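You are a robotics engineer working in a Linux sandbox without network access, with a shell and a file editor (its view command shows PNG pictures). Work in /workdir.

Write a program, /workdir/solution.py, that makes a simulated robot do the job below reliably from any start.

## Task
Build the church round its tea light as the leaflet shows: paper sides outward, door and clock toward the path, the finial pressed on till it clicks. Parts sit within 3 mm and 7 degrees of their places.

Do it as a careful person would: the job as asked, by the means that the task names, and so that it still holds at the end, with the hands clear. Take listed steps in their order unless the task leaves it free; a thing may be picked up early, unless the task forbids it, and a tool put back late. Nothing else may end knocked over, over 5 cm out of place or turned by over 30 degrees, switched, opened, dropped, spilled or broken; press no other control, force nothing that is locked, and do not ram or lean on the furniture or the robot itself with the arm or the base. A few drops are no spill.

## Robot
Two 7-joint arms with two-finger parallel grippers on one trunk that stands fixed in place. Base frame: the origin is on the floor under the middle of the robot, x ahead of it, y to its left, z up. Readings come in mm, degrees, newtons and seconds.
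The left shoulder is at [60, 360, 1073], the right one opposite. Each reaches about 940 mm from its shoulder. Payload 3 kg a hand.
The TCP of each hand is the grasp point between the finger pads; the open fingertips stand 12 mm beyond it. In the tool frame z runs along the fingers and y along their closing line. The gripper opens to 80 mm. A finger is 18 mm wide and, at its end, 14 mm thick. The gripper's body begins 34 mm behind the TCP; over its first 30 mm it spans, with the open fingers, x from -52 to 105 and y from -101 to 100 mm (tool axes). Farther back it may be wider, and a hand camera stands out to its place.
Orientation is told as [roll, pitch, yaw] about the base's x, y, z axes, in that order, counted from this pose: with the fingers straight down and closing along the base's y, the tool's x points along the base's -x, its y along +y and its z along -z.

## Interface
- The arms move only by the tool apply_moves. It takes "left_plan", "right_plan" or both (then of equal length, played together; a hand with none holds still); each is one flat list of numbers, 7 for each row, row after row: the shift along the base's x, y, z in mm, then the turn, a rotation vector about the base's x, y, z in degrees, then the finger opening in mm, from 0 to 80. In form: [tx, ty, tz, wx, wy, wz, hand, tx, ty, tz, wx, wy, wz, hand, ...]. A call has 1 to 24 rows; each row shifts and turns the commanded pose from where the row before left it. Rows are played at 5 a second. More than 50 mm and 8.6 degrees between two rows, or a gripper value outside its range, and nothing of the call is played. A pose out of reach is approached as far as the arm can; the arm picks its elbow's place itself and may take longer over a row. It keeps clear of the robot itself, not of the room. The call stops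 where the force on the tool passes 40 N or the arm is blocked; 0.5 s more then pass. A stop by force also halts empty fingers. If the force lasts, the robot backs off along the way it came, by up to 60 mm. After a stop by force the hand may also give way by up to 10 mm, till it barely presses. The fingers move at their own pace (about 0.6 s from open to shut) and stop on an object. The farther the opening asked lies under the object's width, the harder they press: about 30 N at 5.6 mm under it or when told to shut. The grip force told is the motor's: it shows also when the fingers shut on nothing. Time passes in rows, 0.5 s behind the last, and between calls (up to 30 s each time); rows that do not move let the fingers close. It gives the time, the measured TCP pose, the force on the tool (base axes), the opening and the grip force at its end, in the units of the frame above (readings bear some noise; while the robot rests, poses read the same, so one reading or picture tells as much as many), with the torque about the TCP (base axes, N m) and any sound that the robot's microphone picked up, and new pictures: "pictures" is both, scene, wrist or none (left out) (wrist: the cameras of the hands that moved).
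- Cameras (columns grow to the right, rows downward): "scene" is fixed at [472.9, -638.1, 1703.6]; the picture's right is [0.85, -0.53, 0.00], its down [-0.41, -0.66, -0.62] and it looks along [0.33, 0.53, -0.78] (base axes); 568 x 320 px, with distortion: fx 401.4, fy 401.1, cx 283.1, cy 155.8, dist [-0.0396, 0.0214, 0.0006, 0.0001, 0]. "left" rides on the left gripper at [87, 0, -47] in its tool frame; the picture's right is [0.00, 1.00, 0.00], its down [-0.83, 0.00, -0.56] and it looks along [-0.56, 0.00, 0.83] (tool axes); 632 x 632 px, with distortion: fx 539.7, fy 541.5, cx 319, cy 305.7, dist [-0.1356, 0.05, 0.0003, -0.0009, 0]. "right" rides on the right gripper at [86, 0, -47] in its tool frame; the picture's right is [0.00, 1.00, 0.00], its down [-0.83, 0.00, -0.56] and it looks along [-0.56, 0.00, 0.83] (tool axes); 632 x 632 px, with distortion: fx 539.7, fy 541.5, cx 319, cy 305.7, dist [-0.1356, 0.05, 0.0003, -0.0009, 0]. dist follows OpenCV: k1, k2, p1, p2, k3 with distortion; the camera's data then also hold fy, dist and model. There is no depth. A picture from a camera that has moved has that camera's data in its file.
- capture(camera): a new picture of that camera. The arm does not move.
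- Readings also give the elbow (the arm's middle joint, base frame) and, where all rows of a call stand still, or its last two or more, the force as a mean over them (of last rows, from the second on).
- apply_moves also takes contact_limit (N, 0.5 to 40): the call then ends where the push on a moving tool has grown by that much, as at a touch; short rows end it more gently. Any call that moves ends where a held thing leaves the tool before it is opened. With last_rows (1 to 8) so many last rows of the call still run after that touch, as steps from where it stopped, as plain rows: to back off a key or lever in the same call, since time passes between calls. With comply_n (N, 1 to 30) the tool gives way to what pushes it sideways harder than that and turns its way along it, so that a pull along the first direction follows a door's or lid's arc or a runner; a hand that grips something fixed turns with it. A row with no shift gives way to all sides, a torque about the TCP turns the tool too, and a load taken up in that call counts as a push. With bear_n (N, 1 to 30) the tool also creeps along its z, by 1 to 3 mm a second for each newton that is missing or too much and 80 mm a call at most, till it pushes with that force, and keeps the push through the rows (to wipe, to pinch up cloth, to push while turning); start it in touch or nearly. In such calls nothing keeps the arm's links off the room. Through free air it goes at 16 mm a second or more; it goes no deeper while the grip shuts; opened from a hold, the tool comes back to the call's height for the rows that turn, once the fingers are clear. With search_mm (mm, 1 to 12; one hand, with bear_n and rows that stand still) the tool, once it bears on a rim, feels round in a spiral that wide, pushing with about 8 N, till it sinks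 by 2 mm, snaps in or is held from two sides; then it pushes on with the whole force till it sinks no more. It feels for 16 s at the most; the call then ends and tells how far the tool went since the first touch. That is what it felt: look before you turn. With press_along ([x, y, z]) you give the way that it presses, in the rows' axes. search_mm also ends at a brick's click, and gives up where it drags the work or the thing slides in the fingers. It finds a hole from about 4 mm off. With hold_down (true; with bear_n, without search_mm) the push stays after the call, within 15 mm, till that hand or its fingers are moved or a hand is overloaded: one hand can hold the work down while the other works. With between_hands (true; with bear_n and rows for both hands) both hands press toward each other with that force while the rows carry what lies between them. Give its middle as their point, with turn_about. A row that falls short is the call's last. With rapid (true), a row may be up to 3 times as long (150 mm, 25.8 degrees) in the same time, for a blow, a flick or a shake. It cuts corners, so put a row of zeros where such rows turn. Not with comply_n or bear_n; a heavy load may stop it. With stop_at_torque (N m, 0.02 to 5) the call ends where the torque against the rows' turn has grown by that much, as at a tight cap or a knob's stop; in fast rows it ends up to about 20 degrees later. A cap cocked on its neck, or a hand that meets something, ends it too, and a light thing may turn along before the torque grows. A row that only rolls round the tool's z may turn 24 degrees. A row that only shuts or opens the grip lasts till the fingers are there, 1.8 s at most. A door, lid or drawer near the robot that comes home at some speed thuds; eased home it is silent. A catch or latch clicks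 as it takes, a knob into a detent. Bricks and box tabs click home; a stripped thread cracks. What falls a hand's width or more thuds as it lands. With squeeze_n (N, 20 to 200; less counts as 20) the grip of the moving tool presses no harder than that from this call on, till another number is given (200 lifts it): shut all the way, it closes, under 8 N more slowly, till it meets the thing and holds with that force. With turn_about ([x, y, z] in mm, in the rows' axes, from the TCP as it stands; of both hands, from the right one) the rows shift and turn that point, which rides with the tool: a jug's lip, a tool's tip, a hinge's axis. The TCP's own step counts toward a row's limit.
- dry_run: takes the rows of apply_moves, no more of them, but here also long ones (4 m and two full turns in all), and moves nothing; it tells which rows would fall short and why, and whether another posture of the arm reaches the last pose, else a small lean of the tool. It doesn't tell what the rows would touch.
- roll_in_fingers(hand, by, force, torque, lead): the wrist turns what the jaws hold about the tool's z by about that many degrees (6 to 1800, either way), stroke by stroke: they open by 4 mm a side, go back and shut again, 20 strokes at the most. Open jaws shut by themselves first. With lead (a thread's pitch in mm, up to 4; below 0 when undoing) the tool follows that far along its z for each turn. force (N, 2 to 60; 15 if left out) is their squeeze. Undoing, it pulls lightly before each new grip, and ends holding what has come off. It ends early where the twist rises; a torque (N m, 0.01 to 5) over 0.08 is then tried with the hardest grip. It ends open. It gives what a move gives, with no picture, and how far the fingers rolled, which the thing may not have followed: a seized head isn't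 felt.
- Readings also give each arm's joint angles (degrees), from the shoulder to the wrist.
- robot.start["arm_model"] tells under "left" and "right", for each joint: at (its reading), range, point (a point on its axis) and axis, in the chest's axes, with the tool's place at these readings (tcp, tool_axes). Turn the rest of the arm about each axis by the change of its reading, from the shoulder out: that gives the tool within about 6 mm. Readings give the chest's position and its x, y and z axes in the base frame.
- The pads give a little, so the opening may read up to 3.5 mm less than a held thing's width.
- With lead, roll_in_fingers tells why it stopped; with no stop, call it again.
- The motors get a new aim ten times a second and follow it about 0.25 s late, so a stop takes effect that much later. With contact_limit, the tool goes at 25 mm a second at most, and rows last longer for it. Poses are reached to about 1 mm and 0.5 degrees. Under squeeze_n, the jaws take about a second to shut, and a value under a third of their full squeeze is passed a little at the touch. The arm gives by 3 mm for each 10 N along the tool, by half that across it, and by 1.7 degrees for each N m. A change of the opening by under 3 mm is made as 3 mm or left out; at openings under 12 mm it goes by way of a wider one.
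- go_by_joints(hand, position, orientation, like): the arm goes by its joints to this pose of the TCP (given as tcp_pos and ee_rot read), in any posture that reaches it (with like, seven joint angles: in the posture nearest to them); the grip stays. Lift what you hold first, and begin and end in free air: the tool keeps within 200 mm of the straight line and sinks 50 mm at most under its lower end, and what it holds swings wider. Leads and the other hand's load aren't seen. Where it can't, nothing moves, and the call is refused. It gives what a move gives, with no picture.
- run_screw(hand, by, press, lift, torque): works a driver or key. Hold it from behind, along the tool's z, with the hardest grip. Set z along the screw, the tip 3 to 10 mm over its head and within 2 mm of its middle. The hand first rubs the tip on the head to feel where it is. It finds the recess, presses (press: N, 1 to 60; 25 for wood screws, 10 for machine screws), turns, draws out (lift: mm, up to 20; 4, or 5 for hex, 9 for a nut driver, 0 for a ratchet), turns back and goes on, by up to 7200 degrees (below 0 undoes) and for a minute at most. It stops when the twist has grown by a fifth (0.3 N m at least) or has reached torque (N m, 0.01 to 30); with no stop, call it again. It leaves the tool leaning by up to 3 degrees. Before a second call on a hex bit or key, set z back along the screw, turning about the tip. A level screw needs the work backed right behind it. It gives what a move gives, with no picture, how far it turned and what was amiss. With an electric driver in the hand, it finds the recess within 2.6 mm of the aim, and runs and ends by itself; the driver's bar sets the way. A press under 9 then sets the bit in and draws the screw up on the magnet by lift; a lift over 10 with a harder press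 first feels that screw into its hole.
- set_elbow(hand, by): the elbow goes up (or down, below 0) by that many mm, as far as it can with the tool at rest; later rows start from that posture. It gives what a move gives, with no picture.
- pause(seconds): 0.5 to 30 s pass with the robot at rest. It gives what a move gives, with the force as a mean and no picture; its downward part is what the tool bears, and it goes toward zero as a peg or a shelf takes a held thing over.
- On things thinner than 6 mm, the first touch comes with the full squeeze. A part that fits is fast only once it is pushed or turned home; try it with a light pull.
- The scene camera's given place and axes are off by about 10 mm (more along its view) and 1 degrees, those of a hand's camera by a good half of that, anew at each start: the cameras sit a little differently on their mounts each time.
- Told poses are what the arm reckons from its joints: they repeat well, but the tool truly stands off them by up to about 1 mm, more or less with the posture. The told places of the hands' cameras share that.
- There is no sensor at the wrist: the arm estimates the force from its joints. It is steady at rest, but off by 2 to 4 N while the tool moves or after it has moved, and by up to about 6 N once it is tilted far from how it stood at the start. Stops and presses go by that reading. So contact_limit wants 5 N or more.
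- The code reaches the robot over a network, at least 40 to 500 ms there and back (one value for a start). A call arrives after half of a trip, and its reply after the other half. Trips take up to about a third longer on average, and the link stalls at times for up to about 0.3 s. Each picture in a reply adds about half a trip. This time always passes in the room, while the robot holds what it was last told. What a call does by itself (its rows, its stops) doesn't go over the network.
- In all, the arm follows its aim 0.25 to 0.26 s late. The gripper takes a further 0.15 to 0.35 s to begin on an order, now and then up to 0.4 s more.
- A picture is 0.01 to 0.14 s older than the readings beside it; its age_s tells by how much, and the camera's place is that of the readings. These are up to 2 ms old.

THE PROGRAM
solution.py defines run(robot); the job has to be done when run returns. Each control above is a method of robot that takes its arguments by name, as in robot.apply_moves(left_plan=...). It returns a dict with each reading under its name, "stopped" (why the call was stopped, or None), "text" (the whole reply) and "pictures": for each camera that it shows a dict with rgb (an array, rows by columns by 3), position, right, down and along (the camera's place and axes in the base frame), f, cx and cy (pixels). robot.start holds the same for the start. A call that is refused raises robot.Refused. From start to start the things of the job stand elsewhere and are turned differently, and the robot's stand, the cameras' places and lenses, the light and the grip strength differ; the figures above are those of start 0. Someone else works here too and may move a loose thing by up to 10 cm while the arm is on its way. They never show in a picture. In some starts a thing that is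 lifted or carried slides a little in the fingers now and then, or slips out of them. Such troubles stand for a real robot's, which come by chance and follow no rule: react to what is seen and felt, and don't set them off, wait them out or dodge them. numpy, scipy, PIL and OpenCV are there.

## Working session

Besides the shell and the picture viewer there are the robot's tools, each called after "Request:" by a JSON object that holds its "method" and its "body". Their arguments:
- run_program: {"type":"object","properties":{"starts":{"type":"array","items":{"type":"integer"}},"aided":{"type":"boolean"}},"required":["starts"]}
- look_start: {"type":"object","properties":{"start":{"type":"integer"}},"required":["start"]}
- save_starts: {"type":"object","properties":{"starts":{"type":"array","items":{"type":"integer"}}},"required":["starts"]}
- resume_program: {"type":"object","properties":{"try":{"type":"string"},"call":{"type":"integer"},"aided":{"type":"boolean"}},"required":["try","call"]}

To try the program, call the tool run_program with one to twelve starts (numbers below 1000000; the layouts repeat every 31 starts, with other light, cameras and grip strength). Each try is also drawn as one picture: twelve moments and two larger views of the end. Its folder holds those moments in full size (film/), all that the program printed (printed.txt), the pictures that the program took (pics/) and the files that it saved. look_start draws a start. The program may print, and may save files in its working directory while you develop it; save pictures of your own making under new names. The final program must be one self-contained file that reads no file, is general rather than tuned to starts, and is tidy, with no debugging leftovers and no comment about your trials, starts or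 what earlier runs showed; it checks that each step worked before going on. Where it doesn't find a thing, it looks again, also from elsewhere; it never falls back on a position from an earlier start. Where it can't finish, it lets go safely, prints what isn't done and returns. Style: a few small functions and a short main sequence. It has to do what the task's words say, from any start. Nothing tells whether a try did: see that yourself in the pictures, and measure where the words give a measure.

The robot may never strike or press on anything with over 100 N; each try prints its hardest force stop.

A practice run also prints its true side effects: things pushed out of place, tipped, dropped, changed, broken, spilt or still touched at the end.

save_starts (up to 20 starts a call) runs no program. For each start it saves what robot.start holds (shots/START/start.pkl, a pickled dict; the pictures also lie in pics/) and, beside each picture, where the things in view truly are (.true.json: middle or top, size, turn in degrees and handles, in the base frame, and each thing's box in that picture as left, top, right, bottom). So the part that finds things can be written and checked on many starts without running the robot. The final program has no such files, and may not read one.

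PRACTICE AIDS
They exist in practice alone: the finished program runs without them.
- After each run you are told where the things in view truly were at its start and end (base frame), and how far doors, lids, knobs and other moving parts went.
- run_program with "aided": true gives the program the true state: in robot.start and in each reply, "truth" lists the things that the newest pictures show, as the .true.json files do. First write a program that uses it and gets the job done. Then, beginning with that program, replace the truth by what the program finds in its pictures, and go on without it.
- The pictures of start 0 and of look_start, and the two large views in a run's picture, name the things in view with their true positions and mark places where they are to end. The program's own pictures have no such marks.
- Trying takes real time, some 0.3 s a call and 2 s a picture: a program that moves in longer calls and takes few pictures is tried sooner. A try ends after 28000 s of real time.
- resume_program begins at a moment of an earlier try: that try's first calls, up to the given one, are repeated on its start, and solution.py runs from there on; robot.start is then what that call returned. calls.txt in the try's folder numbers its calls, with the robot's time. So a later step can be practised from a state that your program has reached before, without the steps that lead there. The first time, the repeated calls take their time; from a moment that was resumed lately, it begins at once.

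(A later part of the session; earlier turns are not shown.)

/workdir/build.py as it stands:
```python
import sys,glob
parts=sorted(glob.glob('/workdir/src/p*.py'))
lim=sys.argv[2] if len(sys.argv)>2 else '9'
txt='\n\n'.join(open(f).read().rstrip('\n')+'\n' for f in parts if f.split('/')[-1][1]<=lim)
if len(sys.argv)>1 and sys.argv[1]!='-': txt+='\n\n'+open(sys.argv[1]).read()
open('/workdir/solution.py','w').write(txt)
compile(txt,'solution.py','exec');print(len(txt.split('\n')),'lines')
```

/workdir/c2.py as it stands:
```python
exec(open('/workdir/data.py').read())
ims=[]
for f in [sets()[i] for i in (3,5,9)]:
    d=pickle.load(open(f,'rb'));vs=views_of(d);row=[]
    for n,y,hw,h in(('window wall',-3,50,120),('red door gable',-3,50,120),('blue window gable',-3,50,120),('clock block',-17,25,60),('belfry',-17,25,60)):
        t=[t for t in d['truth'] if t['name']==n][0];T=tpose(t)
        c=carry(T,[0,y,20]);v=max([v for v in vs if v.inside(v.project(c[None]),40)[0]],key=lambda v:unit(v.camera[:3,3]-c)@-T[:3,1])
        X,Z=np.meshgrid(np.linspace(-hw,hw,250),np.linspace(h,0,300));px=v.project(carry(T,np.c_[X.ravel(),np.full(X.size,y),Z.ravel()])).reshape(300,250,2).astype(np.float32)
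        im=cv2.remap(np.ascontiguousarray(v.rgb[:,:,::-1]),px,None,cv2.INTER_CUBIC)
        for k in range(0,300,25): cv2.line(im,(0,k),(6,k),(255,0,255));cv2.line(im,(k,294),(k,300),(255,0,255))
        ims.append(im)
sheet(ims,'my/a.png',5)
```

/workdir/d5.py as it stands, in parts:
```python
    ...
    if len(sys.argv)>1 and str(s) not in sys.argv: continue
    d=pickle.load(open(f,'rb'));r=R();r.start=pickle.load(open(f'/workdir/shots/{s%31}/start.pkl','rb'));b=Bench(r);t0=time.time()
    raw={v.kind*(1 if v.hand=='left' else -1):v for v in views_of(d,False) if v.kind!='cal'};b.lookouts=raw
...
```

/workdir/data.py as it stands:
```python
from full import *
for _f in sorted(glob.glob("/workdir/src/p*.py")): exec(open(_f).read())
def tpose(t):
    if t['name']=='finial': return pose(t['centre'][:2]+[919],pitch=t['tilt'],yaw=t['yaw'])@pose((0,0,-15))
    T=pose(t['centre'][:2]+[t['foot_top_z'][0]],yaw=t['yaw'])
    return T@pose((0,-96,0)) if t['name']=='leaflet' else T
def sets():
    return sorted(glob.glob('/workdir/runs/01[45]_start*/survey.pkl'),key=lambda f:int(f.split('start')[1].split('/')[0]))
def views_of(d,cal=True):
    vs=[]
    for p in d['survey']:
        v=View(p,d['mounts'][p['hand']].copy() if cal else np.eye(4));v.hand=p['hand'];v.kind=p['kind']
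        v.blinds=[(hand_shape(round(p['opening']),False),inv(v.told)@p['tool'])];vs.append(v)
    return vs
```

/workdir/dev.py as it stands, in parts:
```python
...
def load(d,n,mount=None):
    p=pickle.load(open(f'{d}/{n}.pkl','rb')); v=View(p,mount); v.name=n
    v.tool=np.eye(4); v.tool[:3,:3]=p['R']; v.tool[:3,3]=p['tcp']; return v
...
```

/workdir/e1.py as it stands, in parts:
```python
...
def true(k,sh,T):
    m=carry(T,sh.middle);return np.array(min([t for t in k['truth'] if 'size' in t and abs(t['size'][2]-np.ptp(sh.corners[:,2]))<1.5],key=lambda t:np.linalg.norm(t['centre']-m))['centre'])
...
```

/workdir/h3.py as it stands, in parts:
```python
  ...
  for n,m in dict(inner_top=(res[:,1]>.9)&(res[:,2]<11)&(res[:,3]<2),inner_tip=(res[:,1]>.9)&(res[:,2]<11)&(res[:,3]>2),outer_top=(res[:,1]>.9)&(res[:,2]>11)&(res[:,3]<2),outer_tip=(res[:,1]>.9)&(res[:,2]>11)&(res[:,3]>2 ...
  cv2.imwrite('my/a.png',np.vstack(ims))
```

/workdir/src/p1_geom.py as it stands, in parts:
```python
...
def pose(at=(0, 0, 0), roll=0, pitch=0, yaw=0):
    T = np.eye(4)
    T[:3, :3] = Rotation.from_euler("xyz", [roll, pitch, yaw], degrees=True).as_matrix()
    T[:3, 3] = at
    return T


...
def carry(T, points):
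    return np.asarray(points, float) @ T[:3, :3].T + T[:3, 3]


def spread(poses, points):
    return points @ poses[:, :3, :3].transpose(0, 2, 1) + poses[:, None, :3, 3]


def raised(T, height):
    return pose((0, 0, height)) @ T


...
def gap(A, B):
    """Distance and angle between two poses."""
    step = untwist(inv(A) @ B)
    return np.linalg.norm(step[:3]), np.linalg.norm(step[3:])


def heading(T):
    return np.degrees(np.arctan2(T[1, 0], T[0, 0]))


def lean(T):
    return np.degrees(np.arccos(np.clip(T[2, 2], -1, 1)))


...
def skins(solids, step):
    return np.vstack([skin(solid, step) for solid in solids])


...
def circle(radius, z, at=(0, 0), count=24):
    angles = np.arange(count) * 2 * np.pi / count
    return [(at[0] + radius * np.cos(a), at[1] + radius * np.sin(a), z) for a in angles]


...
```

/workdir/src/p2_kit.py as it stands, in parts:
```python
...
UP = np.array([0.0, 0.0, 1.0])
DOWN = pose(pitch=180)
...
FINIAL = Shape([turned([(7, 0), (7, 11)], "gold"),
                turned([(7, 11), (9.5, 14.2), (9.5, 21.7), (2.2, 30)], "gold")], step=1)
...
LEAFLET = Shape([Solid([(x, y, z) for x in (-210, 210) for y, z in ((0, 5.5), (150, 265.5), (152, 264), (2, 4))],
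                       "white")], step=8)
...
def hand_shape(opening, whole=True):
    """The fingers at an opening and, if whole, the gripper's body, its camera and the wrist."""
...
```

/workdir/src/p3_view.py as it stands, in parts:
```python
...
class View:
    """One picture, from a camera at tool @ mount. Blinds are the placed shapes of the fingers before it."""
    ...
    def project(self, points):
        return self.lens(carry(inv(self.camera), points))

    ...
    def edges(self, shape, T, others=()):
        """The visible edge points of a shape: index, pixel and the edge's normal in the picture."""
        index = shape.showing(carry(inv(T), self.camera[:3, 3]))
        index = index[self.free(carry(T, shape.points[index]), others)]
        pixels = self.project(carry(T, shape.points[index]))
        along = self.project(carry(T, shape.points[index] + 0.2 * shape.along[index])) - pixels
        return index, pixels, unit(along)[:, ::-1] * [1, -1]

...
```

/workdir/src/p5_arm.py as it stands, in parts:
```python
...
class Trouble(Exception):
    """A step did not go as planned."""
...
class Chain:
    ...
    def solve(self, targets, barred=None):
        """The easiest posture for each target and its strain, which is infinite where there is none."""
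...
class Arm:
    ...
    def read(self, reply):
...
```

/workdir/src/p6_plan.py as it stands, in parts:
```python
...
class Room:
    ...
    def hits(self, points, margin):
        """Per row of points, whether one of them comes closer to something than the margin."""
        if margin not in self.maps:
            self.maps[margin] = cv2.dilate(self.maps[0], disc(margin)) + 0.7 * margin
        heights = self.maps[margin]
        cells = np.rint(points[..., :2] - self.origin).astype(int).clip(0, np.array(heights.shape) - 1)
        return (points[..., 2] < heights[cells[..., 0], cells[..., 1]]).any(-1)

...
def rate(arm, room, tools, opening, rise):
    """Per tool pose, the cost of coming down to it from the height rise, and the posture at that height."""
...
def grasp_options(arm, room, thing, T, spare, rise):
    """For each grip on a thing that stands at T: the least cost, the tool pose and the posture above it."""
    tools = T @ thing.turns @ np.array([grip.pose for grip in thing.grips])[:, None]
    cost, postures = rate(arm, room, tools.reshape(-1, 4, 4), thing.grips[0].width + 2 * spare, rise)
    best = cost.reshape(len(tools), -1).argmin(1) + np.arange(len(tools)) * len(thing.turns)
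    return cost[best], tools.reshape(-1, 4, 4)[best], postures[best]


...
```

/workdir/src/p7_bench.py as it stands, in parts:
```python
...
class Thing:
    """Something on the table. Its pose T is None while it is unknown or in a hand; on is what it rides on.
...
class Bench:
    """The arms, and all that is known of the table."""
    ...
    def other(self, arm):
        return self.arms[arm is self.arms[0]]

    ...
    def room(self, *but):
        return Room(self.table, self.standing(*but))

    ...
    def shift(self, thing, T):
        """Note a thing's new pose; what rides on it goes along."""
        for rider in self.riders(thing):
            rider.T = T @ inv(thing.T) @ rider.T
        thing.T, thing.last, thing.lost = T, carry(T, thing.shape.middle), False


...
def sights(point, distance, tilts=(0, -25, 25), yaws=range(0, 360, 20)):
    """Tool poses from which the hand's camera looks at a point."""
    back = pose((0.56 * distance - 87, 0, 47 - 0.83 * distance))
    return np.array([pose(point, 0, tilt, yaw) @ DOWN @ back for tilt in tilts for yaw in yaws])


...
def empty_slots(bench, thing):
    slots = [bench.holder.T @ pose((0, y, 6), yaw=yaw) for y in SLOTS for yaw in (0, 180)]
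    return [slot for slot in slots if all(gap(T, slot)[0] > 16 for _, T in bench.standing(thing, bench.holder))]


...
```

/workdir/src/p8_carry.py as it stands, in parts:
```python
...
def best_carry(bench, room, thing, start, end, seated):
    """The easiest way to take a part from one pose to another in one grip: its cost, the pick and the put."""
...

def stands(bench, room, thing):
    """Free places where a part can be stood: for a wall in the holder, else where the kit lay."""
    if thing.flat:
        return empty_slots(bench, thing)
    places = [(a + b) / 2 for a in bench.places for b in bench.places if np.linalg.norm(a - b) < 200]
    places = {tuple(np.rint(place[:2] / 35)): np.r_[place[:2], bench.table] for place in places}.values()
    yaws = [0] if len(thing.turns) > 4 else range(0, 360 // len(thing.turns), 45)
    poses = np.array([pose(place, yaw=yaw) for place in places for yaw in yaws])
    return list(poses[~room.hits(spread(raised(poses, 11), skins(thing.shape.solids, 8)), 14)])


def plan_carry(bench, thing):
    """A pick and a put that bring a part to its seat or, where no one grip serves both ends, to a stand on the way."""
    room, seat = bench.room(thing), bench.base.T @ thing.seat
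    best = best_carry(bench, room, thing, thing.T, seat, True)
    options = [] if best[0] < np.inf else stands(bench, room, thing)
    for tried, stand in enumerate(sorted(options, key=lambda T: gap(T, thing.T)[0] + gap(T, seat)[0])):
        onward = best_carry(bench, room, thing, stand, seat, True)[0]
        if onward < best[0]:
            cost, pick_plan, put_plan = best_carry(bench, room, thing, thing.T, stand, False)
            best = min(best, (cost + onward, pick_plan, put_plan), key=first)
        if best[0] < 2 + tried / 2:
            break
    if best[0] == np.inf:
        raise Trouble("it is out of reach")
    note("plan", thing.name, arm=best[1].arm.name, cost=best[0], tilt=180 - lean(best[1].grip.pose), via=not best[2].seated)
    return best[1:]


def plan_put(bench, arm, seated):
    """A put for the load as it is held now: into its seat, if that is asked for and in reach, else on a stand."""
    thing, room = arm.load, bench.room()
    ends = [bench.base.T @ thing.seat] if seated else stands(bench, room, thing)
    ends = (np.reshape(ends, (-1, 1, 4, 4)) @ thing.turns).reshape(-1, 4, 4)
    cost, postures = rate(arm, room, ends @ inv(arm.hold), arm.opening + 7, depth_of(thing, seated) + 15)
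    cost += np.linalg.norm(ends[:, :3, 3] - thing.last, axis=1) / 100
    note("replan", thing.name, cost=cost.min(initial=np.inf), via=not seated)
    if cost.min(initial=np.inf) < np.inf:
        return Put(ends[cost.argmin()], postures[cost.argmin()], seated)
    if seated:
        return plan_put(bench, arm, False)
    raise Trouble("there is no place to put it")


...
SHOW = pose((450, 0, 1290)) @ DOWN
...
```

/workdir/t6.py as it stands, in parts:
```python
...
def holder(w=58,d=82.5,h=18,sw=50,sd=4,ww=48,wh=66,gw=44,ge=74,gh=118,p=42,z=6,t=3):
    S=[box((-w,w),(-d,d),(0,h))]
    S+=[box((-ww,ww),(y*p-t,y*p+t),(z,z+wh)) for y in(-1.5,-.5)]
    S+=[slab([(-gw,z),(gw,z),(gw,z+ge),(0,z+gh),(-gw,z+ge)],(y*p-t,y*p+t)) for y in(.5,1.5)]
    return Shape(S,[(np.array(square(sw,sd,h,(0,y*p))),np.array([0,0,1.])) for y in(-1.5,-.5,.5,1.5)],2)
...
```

```bash
cd /workdir && mkdir -p old && mv c1.py c2.py d[1-7].py f1.py h[1-5].py e1.py t[1-8].py kin0.py lib0.py old_job.py sv.py tab.py x_aid.py x_noise.py x_survey.py x_sv2.py x_tree.py x_dith.py data.py full.py dev.py old/ && ls shots | tr '\n' ' ' && ls shots/0 shots/0/pics && cat old/t8.py | head -30; python3 -c "
import json,glob
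for s in (0,15,19):
  for f in sorted(glob.glob(f'shots/{s}/**/*.true.json',recursive=True)):
    d=json.load(open(f)); d=d if isinstance(d,list) else d.get('things',d)
    print(f,[t['name'] for t in d] if isinstance(d,list) else d.keys())
"
```

```text
0 1 10 11 12 13 14 15 16 17 18 19 2 20 21 22 23 24 25 26 27 28 29 3 30 4 5 6 7 8 9 shots/0:
pics
start.pkl

shots/0/pics:
000_left.json
000_left.png
000_left.true.json
000_right.json
000_right.png
000_right.true.json
000_scene.json
000_scene.png
000_scene.true.json
from full import *
import time
SH={t.name:t.shape for t in kit()}
def mk(k):
    v=View(k['pic'],k['mount']);v.blinds=[(hand_shape(round(k['opening']),False),inv(v.told)@k['tool'])];return v
def hold_fit(v,shape,tool,hold):
    pivot=inv(hold);now=tool@hold
    starts=search([v],shape,[now],pivot,grid((7,0,7,0,10,0),(.7,1,.7,1,1.25,1)),3,keep=4)
    fits=[fit([v],shape,T,pivot,(2,.5,2,.3,2,.3),(),(8,6,4,3,3)) for T in [now]+starts]
    return fits
if __name__=='__main__':
  rng=np.random.default_rng(0)
  for d in sys.argv[1:]:
    K=pickle.load(open(f'runs/{d}/kept.pkl','rb'))
    for k in K:
        if k['when'] not in('gripped','hover'): continue
        v=mk(k);sh=SH[k['name']];f=hold_fit(v,sh,k['tool'],k['hold']);T0=k['tool']@k['hold']
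        e=lambda T:untwist(inv(k['tool'])@T@inv(k['hold']))
        b=max(f,key=lambda p:p[1]);foot=lambda T:np.abs(carry(inv(f[0][0])@T,sh.corners[sh.corners[:,2]<1])-sh.corners[sh.corners[:,2]<1]).max()
        errs=[]
        for i in range(3):
            h=twist(rng.uniform(-1,1,6)*[4,0,4,0,6,0])@k['hold'];errs.append(foot(max(hold_fit(v,sh,k['tool'],h),key=lambda p:p[1])[0]))
        print(k['name'][:9].ljust(9),k['when'][:4],e(f[0][0])[:5].round(1),'%.2f'%f[0][1],'best %.2f off %.1f'%(b[1],foot(b[0])),'pert',np.round(errs,1))
shots/0/pics/000_left.true.json ['church base', 'battery tea light', 'window wall', 'window wall', 'red door gable', 'blue window gable', 'church roof', 'clock block', 'belfry', 'spire', 'snowy tree', 'snowy tree', 'finial', 'wall holder', 'leaflet']
shots/0/pics/000_right.true.json ['church base', 'battery tea light', 'window wall', 'window wall', 'red door gable', 'blue window gable', 'church roof', 'clock block', 'belfry', 'spire', 'snowy tree', 'snowy tree', 'finial', 'wall holder', 'leaflet']
shots/0/pics/000_scene.true.json ['church base', 'battery tea light', 'window wall', 'window wall', 'red door gable', 'blue window gable', 'church roof', 'clock block', 'belfry', 'spire', 'snowy tree', 'snowy tree', 'finial', 'wall holder', 'leaflet']
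shots/15/pics/000_left.true.json ['church base', 'battery tea light', 'window wall', 'window wall', 'red door gable', 'blue window gable', 'church roof', 'clock block', 'belfry', 'spire', 'snowy tree', 'finial', 'wall holder', 'house ornament', 'glitter tin', 'leaflet']
shots/15/pics/000_right.true.json ['church base', 'battery tea light', 'window wall', 'window wall', 'red door gable', 'blue window gable', 'church roof', 'clock block', 'belfry', 'spire', 'snowy tree', 'finial', 'wall holder', 'house ornament', 'glitter tin', 'leaflet']
shots/15/pics/000_scene.true.json ['church base', 'battery tea light', 'window wall', 'window wall', 'red door gable', 'blue window gable', 'church roof', 'clock block', 'belfry', 'spire', 'snowy tree', 'finial', 'wall holder', 'house ornament', 'glitter tin', 'leaflet']
shots/19/pics/000_left.true.json ['church base', 'battery tea light', 'window wall', 'window wall', 'red door gable', 'blue window gable', 'church roof', 'clock block', 'belfry', 'spire', 'snowy tree', 'snowy tree', 'red mailer right front ear', 'house ornament', 'red mailer right inner wall', 'red mailer right wall top']
shots/19/pics/000_right.true.json ['church base', 'battery tea light', 'window wall', 'window wall', 'red door gable', 'blue window gable', 'church roof', 'clock block', 'belfry', 'spire', 'snowy tree', 'snowy tree', 'red mailer right front ear', 'house ornament', 'red mailer right inner wall', 'red mailer right wall top']
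shots/19/pics/000_scene.true.json ['church base', 'battery tea light', 'window wall', 'window wall', 'red door gable', 'blue window gable', 'church roof', 'clock block', 'belfry', 'spire', 'snowy tree', 'snowy tree', 'red mailer right front ear', 'house ornament', 'red mailer right inner wall', 'red mailer right wall top']
```

```bash
cd /workdir && cat > dev.py <<'E'
import pickle,glob,json,sys,time
import numpy as np, cv2
for f in sorted(glob.glob('/workdir/src/p*.py')): exec(open(f).read(),globals())
np.set_printoptions(precision=2,suppress=True,linewidth=180)
LOG=[]
def note(*a,**k): LOG.append((a[:2],k))
def keep(*a,**k): pass
class R: pass
NAME={'battery tea light':'tea light','church roof':'roof','snowy tree':'tree','church base':'base'}
def tpose(t):
    if t['name']=='finial' and t['tilt']>20: return pose(list(t['centre'][:2])+[919],pitch=t['tilt'],yaw=t['yaw'])@pose((0,0,-15))
    T=pose(list(t['centre'][:2])+[t['foot_top_z'][0]],yaw=t['yaw'])
    return T@pose((0,-96,0)) if t['name']=='leaflet' else T
def truth_of(s):
    out=[]
    for f in glob.glob(f'/workdir/shots/{s%31}/pics/*.true.json'):
        d=json.load(open(f));d=d if isinstance(d,list) else d['things']
        out+=[t for t in d if 'size' in t and 'yaw' in t and not any(o['name']==t['name'] and o['centre']==t['centre'] for o in out)]
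    return out
def blank(s):
    r=R();r.start=pickle.load(open(f'/workdir/shots/{s%31}/start.pkl','rb'));b=Bench(r)
    for a in b.arms: a.calibrated=not(s%31==19 and a.name=='left')
    return b
def layout(s):
    b=blank(s)
    for t in truth_of(s):
        if t['name']=='leaflet': b.things.append(Thing('leaflet',LEAFLET));b.things[-1].T=tpose(t);continue
        for th in b.things:
            if th.T is None and th.name.endswith(NAME.get(t['name'],t['name'])): b.shift(th,tpose(t));th.on=b.holder if th.flat else None;break
    b.table=910.;b.places=[p.T[:3,3] for p in b.parts if p.T is not None]
    return b
def restore(s,k):
    b=blank(s)
    for t,(n,T) in zip(b.things,k['things']):
        if T is not None: b.shift(t,T)
    b.table=b.base.T[2,3]
    for t in b.parts:
        if t.T is not None: t.on=b.base if gap(t.T,b.base.T@t.seat)[0]<8 else b.holder if t.flat else None
    return b
def kview(k,fingers=True):
    return View(k['pic'],k['vtool'],k['mount'],[(hand_shape(round(k['opening']),False),k['tool'])] if fingers else [])
def draw(v,items,zoom=1,crop=None,half=None):
    im=cv2.resize(np.ascontiguousarray(v.rgb[:,:,::-1]),None,fx=zoom,fy=zoom,interpolation=cv2.INTER_CUBIC)
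    for sh,T in items:
        for p in v.edges(sh,T)[1]: cv2.circle(im,tuple(np.round(((p+.5)*zoom-.5)*16).astype(int)),12 if zoom>1.5 else 8,(255,0,255),-1,cv2.LINE_AA,4)
    if crop is not None:
        c=v.project(np.array([crop],float))[0]*zoom;im=cv2.getRectSubPix(im,(2*half,2*half),(round(c[0])+.5,round(c[1])+.5))
    return np.ascontiguousarray(im[::-1,::-1])
def sheet(ims,out='my/a.png',cols=3):
    ims=list(ims)
    while len(ims)%cols: ims.append(ims[0]*0)
    cv2.imwrite(out,np.vstack([np.hstack(ims[i:i+cols]) for i in range(0,len(ims),cols)]))
E
cat > t1.py <<'E'
from dev import *
import os
for s in map(int,sys.argv[1:]):
    b=layout(s);out=f'{s}:';t0=time.time()
    if b.holder.T is None: print(s,'no holder');continue
    for p in b.parts:
        if p.T is None: out+=f' {p.name[:3]}?';continue
        try:
            for _ in range(3):
                a,u=plan_carry(b,p);k=LOG[-1][1];out+=f' {p.name[:3]}{a.arm.name[0].upper()}{k["cost"]:.0f}'+('' if u.seated else '>')
                b.shift(p,u.end)
                if u.seated: break
        except Trouble as e: out+=f' {p.name[:3]}XXX';b.shift(p,b.base.T@p.seat)
        p.on=b.base
        if p.shape is FINIAL:
            ways=[pose((0,6,42))@DOWN]+[pose((0,6,40),pitch=t)@DOWN for t in(-90,90)]
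            out+=' press'+str(np.round([min(rate(a,b.room(p),p.T@p.turns@w,0,25)[0].min() for a in b.arms if a.calibrated) for w in ways],0))
    print(out,f'{time.time()-t0:.0f}s',flush=True)
E
export OMP_NUM_THREADS=1 OPENBLAS_NUM_THREADS=1; (python3 t1.py $(seq 0 15) > my/o1.txt 2>&1 &) ; python3 t1.py $(seq 16 30) > my/o2.txt 2>&1; sleep 20; cat my/o1.txt my/o2.txt; python3 - <<'E'
from dev import *
b=layout(0)
for a in b.arms:
    w=b.other(a);print(a.chain.solve(SHOW[None]),w.chain.solve(sights(SHOW[:3,3]-40*UP,290,[-50],[-90*w.side])),sights(SHOW[:3,3]-40*UP,290,[-50],[-90*w.side])[0,:3,3])
E
```

```text
Traceback (most recent call last):
ValueError: not enough values to unpack (expected 2, got 0)

During handling of the above exception, another exception occurred:

Traceback (most recent call last):
  File "/workdir/t1.py", line 4, in <module>
    b=layout(s);out=f'{s}:';t0=time.time()
  File "/workdir/dev.py", line 29, in layout
    if th.T is None and th.name.endswith(NAME.get(t['name'],t['name'])): b.shift(th,tpose(t));th.on=b.holder if th.flat else None;break
                                                                         ~~~~~~~^^^^^^^^^^^^^
  File "<string>", line 89, in shift
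  File "<string>", line 30, in inv
numpy.linalg.LinAlgError: 0-dimensional array given. Array must be at least two-dimensional
Traceback (most recent call last):
ValueError: not enough values to unpack (expected 2, got 0)

During handling of the above exception, another exception occurred:

Traceback (most recent call last):
  File "/workdir/t1.py", line 4, in <module>
    b=layout(s);out=f'{s}:';t0=time.time()
  File "/workdir/dev.py", line 29, in layout
    if th.T is None and th.name.endswith(NAME.get(t['name'],t['name'])): b.shift(th,tpose(t));th.on=b.holder if th.flat else None;break
                                                                         ~~~~~~~^^^^^^^^^^^^^
  File "<string>", line 89, in shift
  File "<string>", line 30, in inv
numpy.linalg.LinAlgError: 0-dimensional array given. Array must be at least two-dimensionalTraceback (most recent call last):
    m, n = a.shape[-2:]
    ^^^^
ValueError: not enough values to unpack (expected 2, got 0)

During handling of the above exception, another exception occurred:

Traceback (most recent call last):
  File "<stdin>", line 2, in <module>
  File "/workdir/dev.py", line 29, in layout
    if th.T is None and th.name.endswith(NAME.get(t['name'],t['name'])): b.shift(th,tpose(t));th.on=b.holder if th.flat else None;break
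                                                                         ~~~~~~~^^^^^^^^^^^^^
  File "<string>", line 89, in shift
  File "<string>", line 30, in inv
numpy.linalg.LinAlgError: 0-dimensional array given. Array must be at least two-dimensional
```

```bash
cd /workdir && sed -i 's/    for t in truth_of(s):/    for t in sorted(truth_of(s),key=lambda t:t["name"]!="wall holder"):/' dev.py
export OMP_NUM_THREADS=1 OPENBLAS_NUM_THREADS=1; python3 t1.py $(seq 0 15) > my/o1.txt 2>&1 & python3 t1.py $(seq 16 30) > my/o2.txt 2>&1; wait; cat my/o1.txt my/o2.txt | tail -40; python3 - <<'E' 2>&1 | tail -5
from dev import *
b=layout(0)
for a in b.arms:
    w=b.other(a);print(a.chain.solve(SHOW[None]),w.chain.solve(sights(SHOW[:3,3]-40*UP,290,[-50],[-90*w.side])),sights(SHOW[:3,3]-40*UP,290,[-50],[-90*w.side])[0,:3,3])
E
```

```text
0: teaR0 firL1 secR3 bluL0 redL0 rooR0 cloR0 belR0 spiR1 finR3 press[0. 1. 1.] firL1 secL1 3s
1: teaR0 firL2 secR3 bluL0 redL0 rooR0 cloR0 belR0 spiR0 finR3 press[0. 1. 1.] firL0 secL1 3s
2: teaR0 firL1 secL2 bluL0 redL0 rooR0 cloL0 belR0 spiR0 finR3 press[0. 1. 1.] firL1 secL1 2s
3: teaR0 firL1 secL3 bluL1 redL0 rooR0 cloR0 belR0 spiR0 finR3 press[0. 1. 1.] firL0 secL1 2s
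4: teaR0 firL2 secR3 bluL0 redL0 rooR0 cloR0 belR0 spiR0 finR3 press[0. 1. 1.] firL0 secL1 3s
5: teaR0 firL1 secL3 bluL1 redL0 rooR0 cloR0 belR0 spiR1 finR3 press[0. 1. 1.] firL1 secL1 2s
6 no holder
7: teaR0 firL2 secL3 bluL1 redL0 rooR0 cloR0 belR0 spiR0 finR5 press[0. 1. 1.] firL1 secL1 2s
8: teaR0 firL2 secL5> secL1 bluL3> bluL1 redL0 rooR0 cloR0 belR0 spiR1 finR3 press[inf  1.  1.] firR1 secL1 3s
9: teaR0 firL1 secR3 bluL1 redL0 rooR0 cloR0 belR0 spiR0 finR3 press[0. 1. 1.] firXXX secL1 6s
10: teaR0 firL1 secL3 bluL2 redL0 rooR0 cloR0 belR0 spiR0 finR3 press[0. 1. 1.] firL0 secL1 2s
11: teaR2 firL1 secR2 bluL0 redL0 rooR0 cloR0 belR0 spiR0 finR3 press[0. 1. 1.] firL0 secL1 2s
12: teaR0 firL1 secL3 bluL1 redL0 rooR0 cloR0 belR0 spiR1 finR3 press[0. 1. 1.] firL1 secL1 2s
13: teaR0 firL1 secR3 bluL0 redL0 rooR0 cloR0 belR0 spiR0 finR3 press[0. 1. 1.] firL0 secL1 3s
14: teaR0 firL1 secL3 bluL1 redL0 rooR0 cloR0 belR0 spiR0 finR4 press[0. 1. 1.] firXXX secL1 6s
15: teaR0 firL1 secR2 bluR6> bluL1 redL0 rooR0 cloR0 belR0 spiR1 finR3 press[inf  1.  1.] firL2 sec? 3s
16: teaR0 firL1 secL3 bluL1 redL0 rooR0 cloR0 belR0 spiR0 finR3 press[0. 1. 1.] firL2 secL1 3s
17: teaR0 firL2 secL3 bluL1> bluL0 redL0 rooR0 cloR0 belR0 spiR0 finR3 press[0. 1. 1.] firL2 secL1 3s
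18: teaR0 firR2 secL3 bluL1 redL0 rooR0 cloR0 belR0 spiR0 finR3 press[0. 1. 1.] firL0 secL1 3s
19 no holder
20 no holder
21: teaR0 firL1 secL3 bluL2> bluL1 redL0 rooR0 cloR0 belR0 spiR0 finR3 press[1. 1. 1.] firL2> firR1 secL1 3s
22: teaR0 firL1 secL3 bluL1 redL0 rooR0 cloR0 belR0 spiR1 finR3 press[0. 1. 1.] firL1 secL1 2s
23 no holder
24: teaR0 firL1 secR3 bluL0 redL0 rooR0 cloR0 belR0 spiR0 finR3 press[0. 1. 1.] firL0 secL1 2s
25: teaR0 firL2 secR3 bluL0 redL0 rooR0 cloR0 belR0 spiR0 finR3 press[0. 1. 1.] firL0 secL1 2s
26 no holder
27: teaR2 firL1 secL3 bluL0 redL0 rooR0 cloR0 belR0 spiR0 finR3 press[0. 1. 1.] firL1 secL1 2s
28: teaR0 firL2 secL3 bluL1 redL0 rooR0 cloR0 belR0 spiR0 finR3 press[0. 1. 1.] firL0 secL1 2s
29: teaR0 firL1 secR3 bluL0 redL0 rooR0 cloR1 belR0 spiR0 finR4 press[0. 1. 1.] firL0 secL1 2s
30: teaR0 firL1 secL3 bluL0 redL0 rooR0 cloR0 belR0 spiR0 finR3 press[0. 1. 1.] firL1 secL1 2s
(array([[42.14, -3.46,  0.53, 90.36,  0.03, 93.06, 42.7 ]]), array([0.])) (array([[ 15.3 , -30.61,  -9.88, 123.42,  45.05,  82.57, -87.92]]), array([0.29])) [ 450.    196.85 1316.75]
(array([[42.19, -3.39,  0.54, 90.26,  0.03, 93.08, 42.7 ]]), array([0.])) (array([[ 15.22, -30.64,  -9.89, 123.45,  45.04,  82.6 , -87.94]]), array([0.29])) [ 450.   -196.85 1316.75]
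```

```bash
cd /workdir && cat > t2.py <<'E'
from dev import *
for s in (9,14,21):
    b=layout(s);print(s,b.base.T[:2,3],[(t.name,t.T[:2,3].round(),round(heading(t.T))) for t in b.things if 'tree' in t.name or 'leaf' in t.name or 'holder' in t.name])
    for p in b.parts[:10]: b.shift(p,b.base.T@p.seat)
    for p in b.parts[10:]:
        room=b.room(p)
        for a in b.arms:
            print(' ',p.name,a.name,grasp_options(a,room,p,p.T,8,65)[0].round(1),grasp_options(a,room,p,b.base.T@p.seat,3.5,23)[0].round(1))
E
python3 t2.py
```

```text
9 [711. -87.] [('wall holder', array([690., 184.]), -114), ('first tree', array([854., 195.]), -40), ('second tree', array([820., 298.]), 29)]
  first tree right [inf inf inf inf inf inf inf] [0.2 0.2 0.2 0.2 0.3 0.3 0.3]
  first tree left [0.1 0.1 1.1 0.2 1.1 0.3 0.3] [inf inf inf inf inf inf inf]
  second tree right [inf inf inf inf inf inf inf] [0.8 0.1 0.9 0.1 1.1 0.2 0.2]
  second tree left [0.  0.  0.7 0.  0.8 0.1 0.3] [0.2 0.2 0.2 0.2 0.6 0.3 0.4]
14 [652. -32.] [('wall holder', array([652., 178.]), -90), ('first tree', array([891., 270.]), -126), ('second tree', array([811., 277.]), 140)]
  first tree right [inf inf inf inf inf inf inf] [0.2 0.2 0.3 0.3 0.3 0.3 0.4]
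  first tree left [inf inf inf inf inf inf inf] [1.1 0.1 1.2 0.2 1.4 0.3 0.6]
  second tree right [inf inf inf inf inf inf inf] [1.1 0.1 1.3 0.1 2.2 0.1 0.2]
  second tree left [0.  0.  0.7 0.1 0.9 0.2 0.3] [0.2 0.2 0.3 0.3 1.  0.3 0.4]
21 [ 723. -103.] [('wall holder', array([723., 107.]), -90), ('first tree', array([843., 282.]), -62), ('second tree', array([738., 296.]), -101)]
  first tree right [inf inf inf inf inf inf inf] [0.2 0.2 0.2 0.2 0.2 0.2 0.3]
  first tree left [0.8 0.8 1.6 0.9 inf inf inf] [inf inf inf inf inf inf inf]
  second tree right [inf inf inf inf inf inf inf] [0.7 0.1 0.9 0.1 1.8 0.2 0.2]
  second tree left [0.  0.1 0.9 0.2 1.  0.3 0.3] [0.2 0.2 0.2 0.2 1.  0.3 0.4]
```

View /workdir/shots/9/pics/000_scene.png

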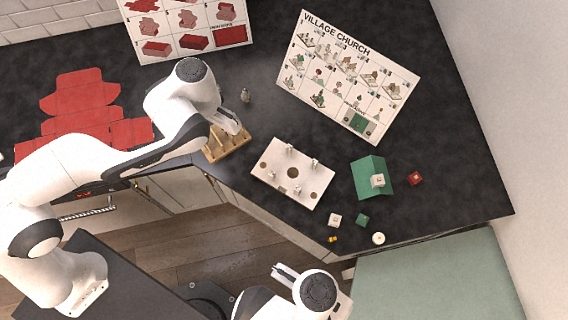

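```bash
cd /workdir && python3 - <<'E'
s=open('src/p8_carry.py').read()
a=s.index('def stands(');b=s.index('def plan_put(')
s=s[:a]+'''def stands(bench, room, thing):
    """Free places where a part can be stood: for a wall in the holder, else where the kit lay or on the base."""
    if thing.flat:
        return empty_slots(bench, thing)
    places = [(a + b) / 2 for a in bench.places for b in bench.places if np.linalg.norm(a - b) < 200]
    places = list({tuple(np.rint(place[:2] / 35)): np.r_[place[:2], bench.table] for place in places}.values())
    places += list(carry(bench.base.T, [(x, y, 20) for x in (-98, 98) for y in (20, 50)]))
    yaws = [0] if len(thing.turns) > 4 else range(0, 360 // len(thing.turns), 45)
    poses = np.array([pose(place, yaw=yaw) for place in places for yaw in yaws])
    return list(poses[~room.hits(spread(raised(poses, 11), skins(thing.shape.solids, 8)), 14)])


def direct_carry(bench, thing, seat):
    return best_carry(bench, bench.room(thing), thing, thing.T, seat, True)


def staged_carry(bench, thing, seat):
    """The carry to a stand from which another grip can take the part on to its seat."""
    room, best = bench.room(thing), (np.inf, None, None)
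    options = sorted(stands(bench, room, thing), key=lambda T: gap(T, thing.T)[0] + gap(T, seat)[0])
    for tried, stand in enumerate(options):
        onward = best_carry(bench, room, thing, stand, seat, True)[0]
        if onward < best[0]:
            cost, pick_plan, put_plan = best_carry(bench, room, thing, thing.T, stand, False)
            best = min(best, (cost + onward, pick_plan, put_plan), key=first)
        if best[0] < 2 + tried / 2:
            break
    return best


def plan_carry(bench, thing):
    """The next pick and put for a part. It changes places with its like, if that one is easier to bring."""
    twins = [part for part in bench.parts if part.shape is thing.shape and not part.done]
    for planner in (direct_carry, staged_carry):
        cost, pick_plan, put_plan, twin = min(
            ((*planner(bench, twin, bench.base.T @ thing.seat), twin) for twin in twins), key=first)
        if cost < np.inf:
            note("plan", thing.name, arm=pick_plan.arm.name[0], cost=cost, tilt=round(180 - lean(pick_plan.grip.pose)), via=not put_plan.seated)
            thing.T, twin.T, thing.on, twin.on = twin.T, thing.T, twin.on, thing.on
            thing.last, twin.last = twin.last, thing.last
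            return pick_plan, put_plan
    raise Trouble("it is out of reach")


'''+s[b:]
open('src/p8_carry.py','w').write(s)
E
sed -i 's/for p in b.parts:$/for p in b.parts:\n        if p.T is None: p.done=True/; s/^        p.on=b.base/        p.on=b.base;p.done=True/; s/^    if b.holder.T is None: print/    for p in b.parts: p.done=p.T is None\n&/' t1.py
export OMP_NUM_THREADS=1 OPENBLAS_NUM_THREADS=1; python3 t1.py $(seq 0 15) > my/o1.txt 2>&1 & python3 t1.py $(seq 16 30) > my/o2.txt 2>&1; wait; cat my/o1.txt my/o2.txt | sed 's/rooR0 clo[RL]0 belR0//; s/press.*\]//' | tail -40; python3 build.py x_log.py
```

```text
0: teaR0 firL1 secR3 bluL0 redL0  spiR1 finR3  firL1 secL1 4s
1: teaR0 firL2 secR3 bluL0 redL0  spiR0 finR3  firL0 secL1 3s
2: teaR0 firL1 secL2 bluL0 redL0  spiR0 finR3  firL1 secL1 3s
3: teaR0 firL1 secL3 bluL1 redL0  spiR0 finR3  firL0 secL1 3s
4: teaR0 firL2 secR3 bluL0 redL0  spiR0 finR3  firL0 secL1 3s
5: teaR0 firL1 secL3 bluL1 redL0  spiR1 finR3  firL0 secL1 3s
6 no holder
7: teaR0 firL2 secL3 bluL1 redL0  spiR0 finR5  firL0 secL1 3s
8: teaR0 firL2 secL5> secL1 bluL3> bluL1 redL0  spiR1 finR3  firR1 secL1 4s
9: teaR0 firL1 secR3 bluL1 redL0  spiR0 finR3  firL2> firR1 secL1 4s
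10: teaR0 firL1 secL3 bluL2 redL0  spiR0 finR3  firL0 secL1 3s
11: teaR2 firL1 secR2 bluL0 redL0  spiR0 finR3  firL0 secL1 3s
12: teaR0 firL1 secL3 bluL1 redL0  spiR1 finR3  firL0 secL1 3s
13: teaR0 firL1 secR3 bluL0 redL0  spiR0 finR3  firL0 secL1 3s
14: teaR0 firL1 secL3 bluL1 redL0  spiR0 finR4  firL0 secL1 3s
15: teaR0 firL1 secR2 bluR6> bluL1 redL0  spiR1 finR3  firL2 sec? 4s
16: teaR0 firL1 secL3 bluL1 redL0  spiR0 finR3  firL2 secL1 3s
17: teaR0 firL2 secL3 bluL1> bluL0 redL0  spiR0 finR3  firL2 secL1 4s
18: teaR0 firR2 secL3 bluL1 redL0  spiR0 finR3  firL0 secL1 3s
19 no holder
20 no holder
21: teaR0 firL1 secL3 bluL2> bluL1 redL0  spiR0 finR3  firL1> firR1 secL1 5s
22: teaR0 firL1 secL3 bluL1 redL0  spiR1 finR3  firL0 secL1 3s
23 no holder
24: teaR0 firL1 secR3 bluL0 redL0  spiR0 finR3  firL0 secL1 3s
25: teaR0 firL2 secR3 bluL0 redL0  spiR0 finR3  firL0 secL1 3s
26 no holder
27: teaR2 firL1 secL3 bluL0 redL0  spiR0 finR3  firL0 secL1 3s
28: teaR0 firL2 secL3 bluL1 redL0  spiR0 finR3  firL0 secL1 3s
29: teaR0 firL1 secR3 bluL0 redL0 rooR0 cloR1 belR0 spiR0 finR4  firL0 secL1 3s
30: teaR0 firL1 secL3 bluL0 redL0  spiR0 finR3  firL0 secL1 3s
1692 lines
```

Request:
{"method": "run_program", "body": {"starts": [69,70], "aided": true}}

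```text
start 69: the program ran to its end; ended at 160 s after 62 calls; force stops 0; side effects: none; picture: runs/021_start69/film.png
truly, at the start (base frame, mm): church base middle [652.0, -32.0, 951.0], turned -90.0 degrees; battery tea light middle [587.0, -204.0, 928.0], turned -45.0 degrees; window wall middle [618.0, 196.0, 949.0], turned -75.0 degrees; window wall middle [659.0, 207.0, 949.0], turned -75.0 degrees; red door gable middle [699.0, 218.0, 975.0], turned -75.0 degrees; blue window gable middle [740.0, 229.0, 975.0], turned -75.0 degrees; church roof middle [705.0, -244.0, 955.0], turned -90.0 degrees; clock block middle [584.0, -307.0, 929.0], turned 31.0 degrees; belfry middle [874.0, -322.0, 934.0], turned 111.0 degrees; spire middle [673.0, -394.0, 941.0], turned -67.0 degrees; snowy tree middle [868.0, 304.0, 957.0], turned 39.0 degrees; snowy tree middle [790.0, 379.0, 957.0], turned 80.0 degrees; finial middle [752.0, -452.0, 919.0], turned -148.0 degrees; wall holder middle [679.0, 213.0, 919.0], turned -75.0 degrees; house ornament middle [551.0, 354.0, 919.0], turned -40.0 degrees
truly, at the end (base frame, mm): church base middle [652.0, -32.0, 951.0], turned -90.0 degrees; battery tea light middle [587.0, -204.0, 928.0], turned -45.0 degrees; window wall middle [618.0, 196.0, 949.0], turned -75.0 degrees; window wall middle [659.0, 207.0, 949.0], turned -75.0 degrees; red door gable middle [699.0, 218.0, 975.0], turned -75.0 degrees; blue window gable middle [740.0, 229.0, 975.0], turned -75.0 degrees; church roof middle [705.0, -244.0, 955.0], turned -90.0 degrees; clock block middle [584.0, -307.0, 929.0], turned 31.0 degrees; belfry middle [874.0, -322.0, 934.0], turned 111.0 degrees; spire middle [673.0, -394.0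, 941.0], turned -67.0 degrees; snowy tree middle [868.0, 304.0, 957.0], turned 39.0 degrees; snowy tree middle [790.0, 379.0, 957.0], turned 80.0 degrees; finial middle [752.0, -452.0, 919.0], turned -148.0 degrees; red mailer front wall middle [325.0, 558.0, 911.0], turned to 0.0 degrees (shut 90.0, open 0.0); red mailer right front ear middle [409.0, 475.0, 911.0], turned to -0.0 degrees (shut 90.0, open 0.0); red mailer middle [387.0, 620.0, 911.0], turned -45.0 degrees
truly, parts that move: red mailer right inner wall turns from 90 (shut) to 0 (open) degrees: 0 at the start, 0 to 0 on the way, 0 at the end; red mailer front wall turns from 90 (shut) to 0 (open) degrees: 0 at the start, 0 to 0 on the way, 0 at the end; red mailer right front ear turns from 90 (shut) to 0 (open) degrees: -0 at the start, -0 to -0 on the way, -0 at the end; red mailer right wall top turns from 90 (shut) to 0 (open) degrees: 0 at the start, 0 to 0 on the way, 0 at the end

start 70: the program ran to its end; ended at 1406 s after 923 calls; force stops 0; side effects: none; picture: runs/021_start70/film.png
truly, at the start (base frame, mm): church base middle [723.0, -32.0, 951.0], turned -90.0 degrees; battery tea light middle [648.0, -208.0, 928.0], turned -50.0 degrees; window wall middle [748.0, 192.0, 949.0], turned -79.0 degrees; window wall middle [789.0, 200.0, 949.0], turned -79.0 degrees; red door gable middle [830.0, 208.0, 975.0], turned -79.0 degrees; blue window gable middle [871.0, 216.0, 975.0], turned -79.0 degrees; church roof middle [772.0, -256.0, 955.0], turned -90.0 degrees; clock block middle [657.0, -316.0, 929.0], turned 38.0 degrees; belfry middle [788.0, -418.0, 934.0], turned -118.0 degrees; spire middle [702.0, -391.0, 941.0], turned 47.0 degrees;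 snowy tree middle [639.0, 262.0, 957.0], turned -145.0 degrees; snowy tree middle [880.0, 412.0, 957.0], turned 119.0 degrees; finial middle [793.0, -495.0, 919.0], turned -60.0 degrees; wall holder middle [809.0, 204.0, 919.0], turned -79.0 degrees; house ornament middle [622.0, 354.0, 919.0], turned -40.0 degrees
truly, at the end (base frame, mm): church base middle [723.0, -31.0, 951.0], turned -90.0 degrees; red door gable middle [671.0, -31.0, 989.0], turned -90.0 degrees; church roof middle [722.0, -31.0, 1040.0], turned -90.0 degrees; clock block middle [696.0, -31.0, 1097.0], turned -90.0 degrees; belfry middle [696.0, -31.0, 1132.0], turned -90.0 degrees; spire middle [696.0, -30.0, 1179.0], turned -90.0 degrees; snowy tree middle [601.0, 277.0, 935.0], turned -99.0 degrees; snowy tree middle [880.0, 412.0, 957.0], turned 119.0 degrees; finial middle [696.0, -30.0, 1218.0], turned -65.0 degrees; red mailer right outer wall middle [551.0, 527.0, 911.0], turned to -0.0 degrees (shut 90.0, open 0.0)
truly, parts that move: red mailer right inner wall turns from 90 (shut) to 0 (open) degrees: 0 at the start, 0 to 0 on the way, 0 at the end; red mailer right wall top turns from 90 (shut) to 0 (open) degrees: 0 at the start, 0 to 0 on the way, 0 at the end; red mailer right outer wall turns from 90 (shut) to 0 (open) degrees: -0 at the start, -0 to -0 on the way, -0 at the end; red mailer right front ear turns from 90 (shut) to 0 (open) degrees: -0 at the start, -0 to -0 on the way, -0 at the end; red mailer front wall turns from 90 (shut) to 0 (open) degrees: 0 at the start, 0 to 0 on the way, 0 at the end
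```

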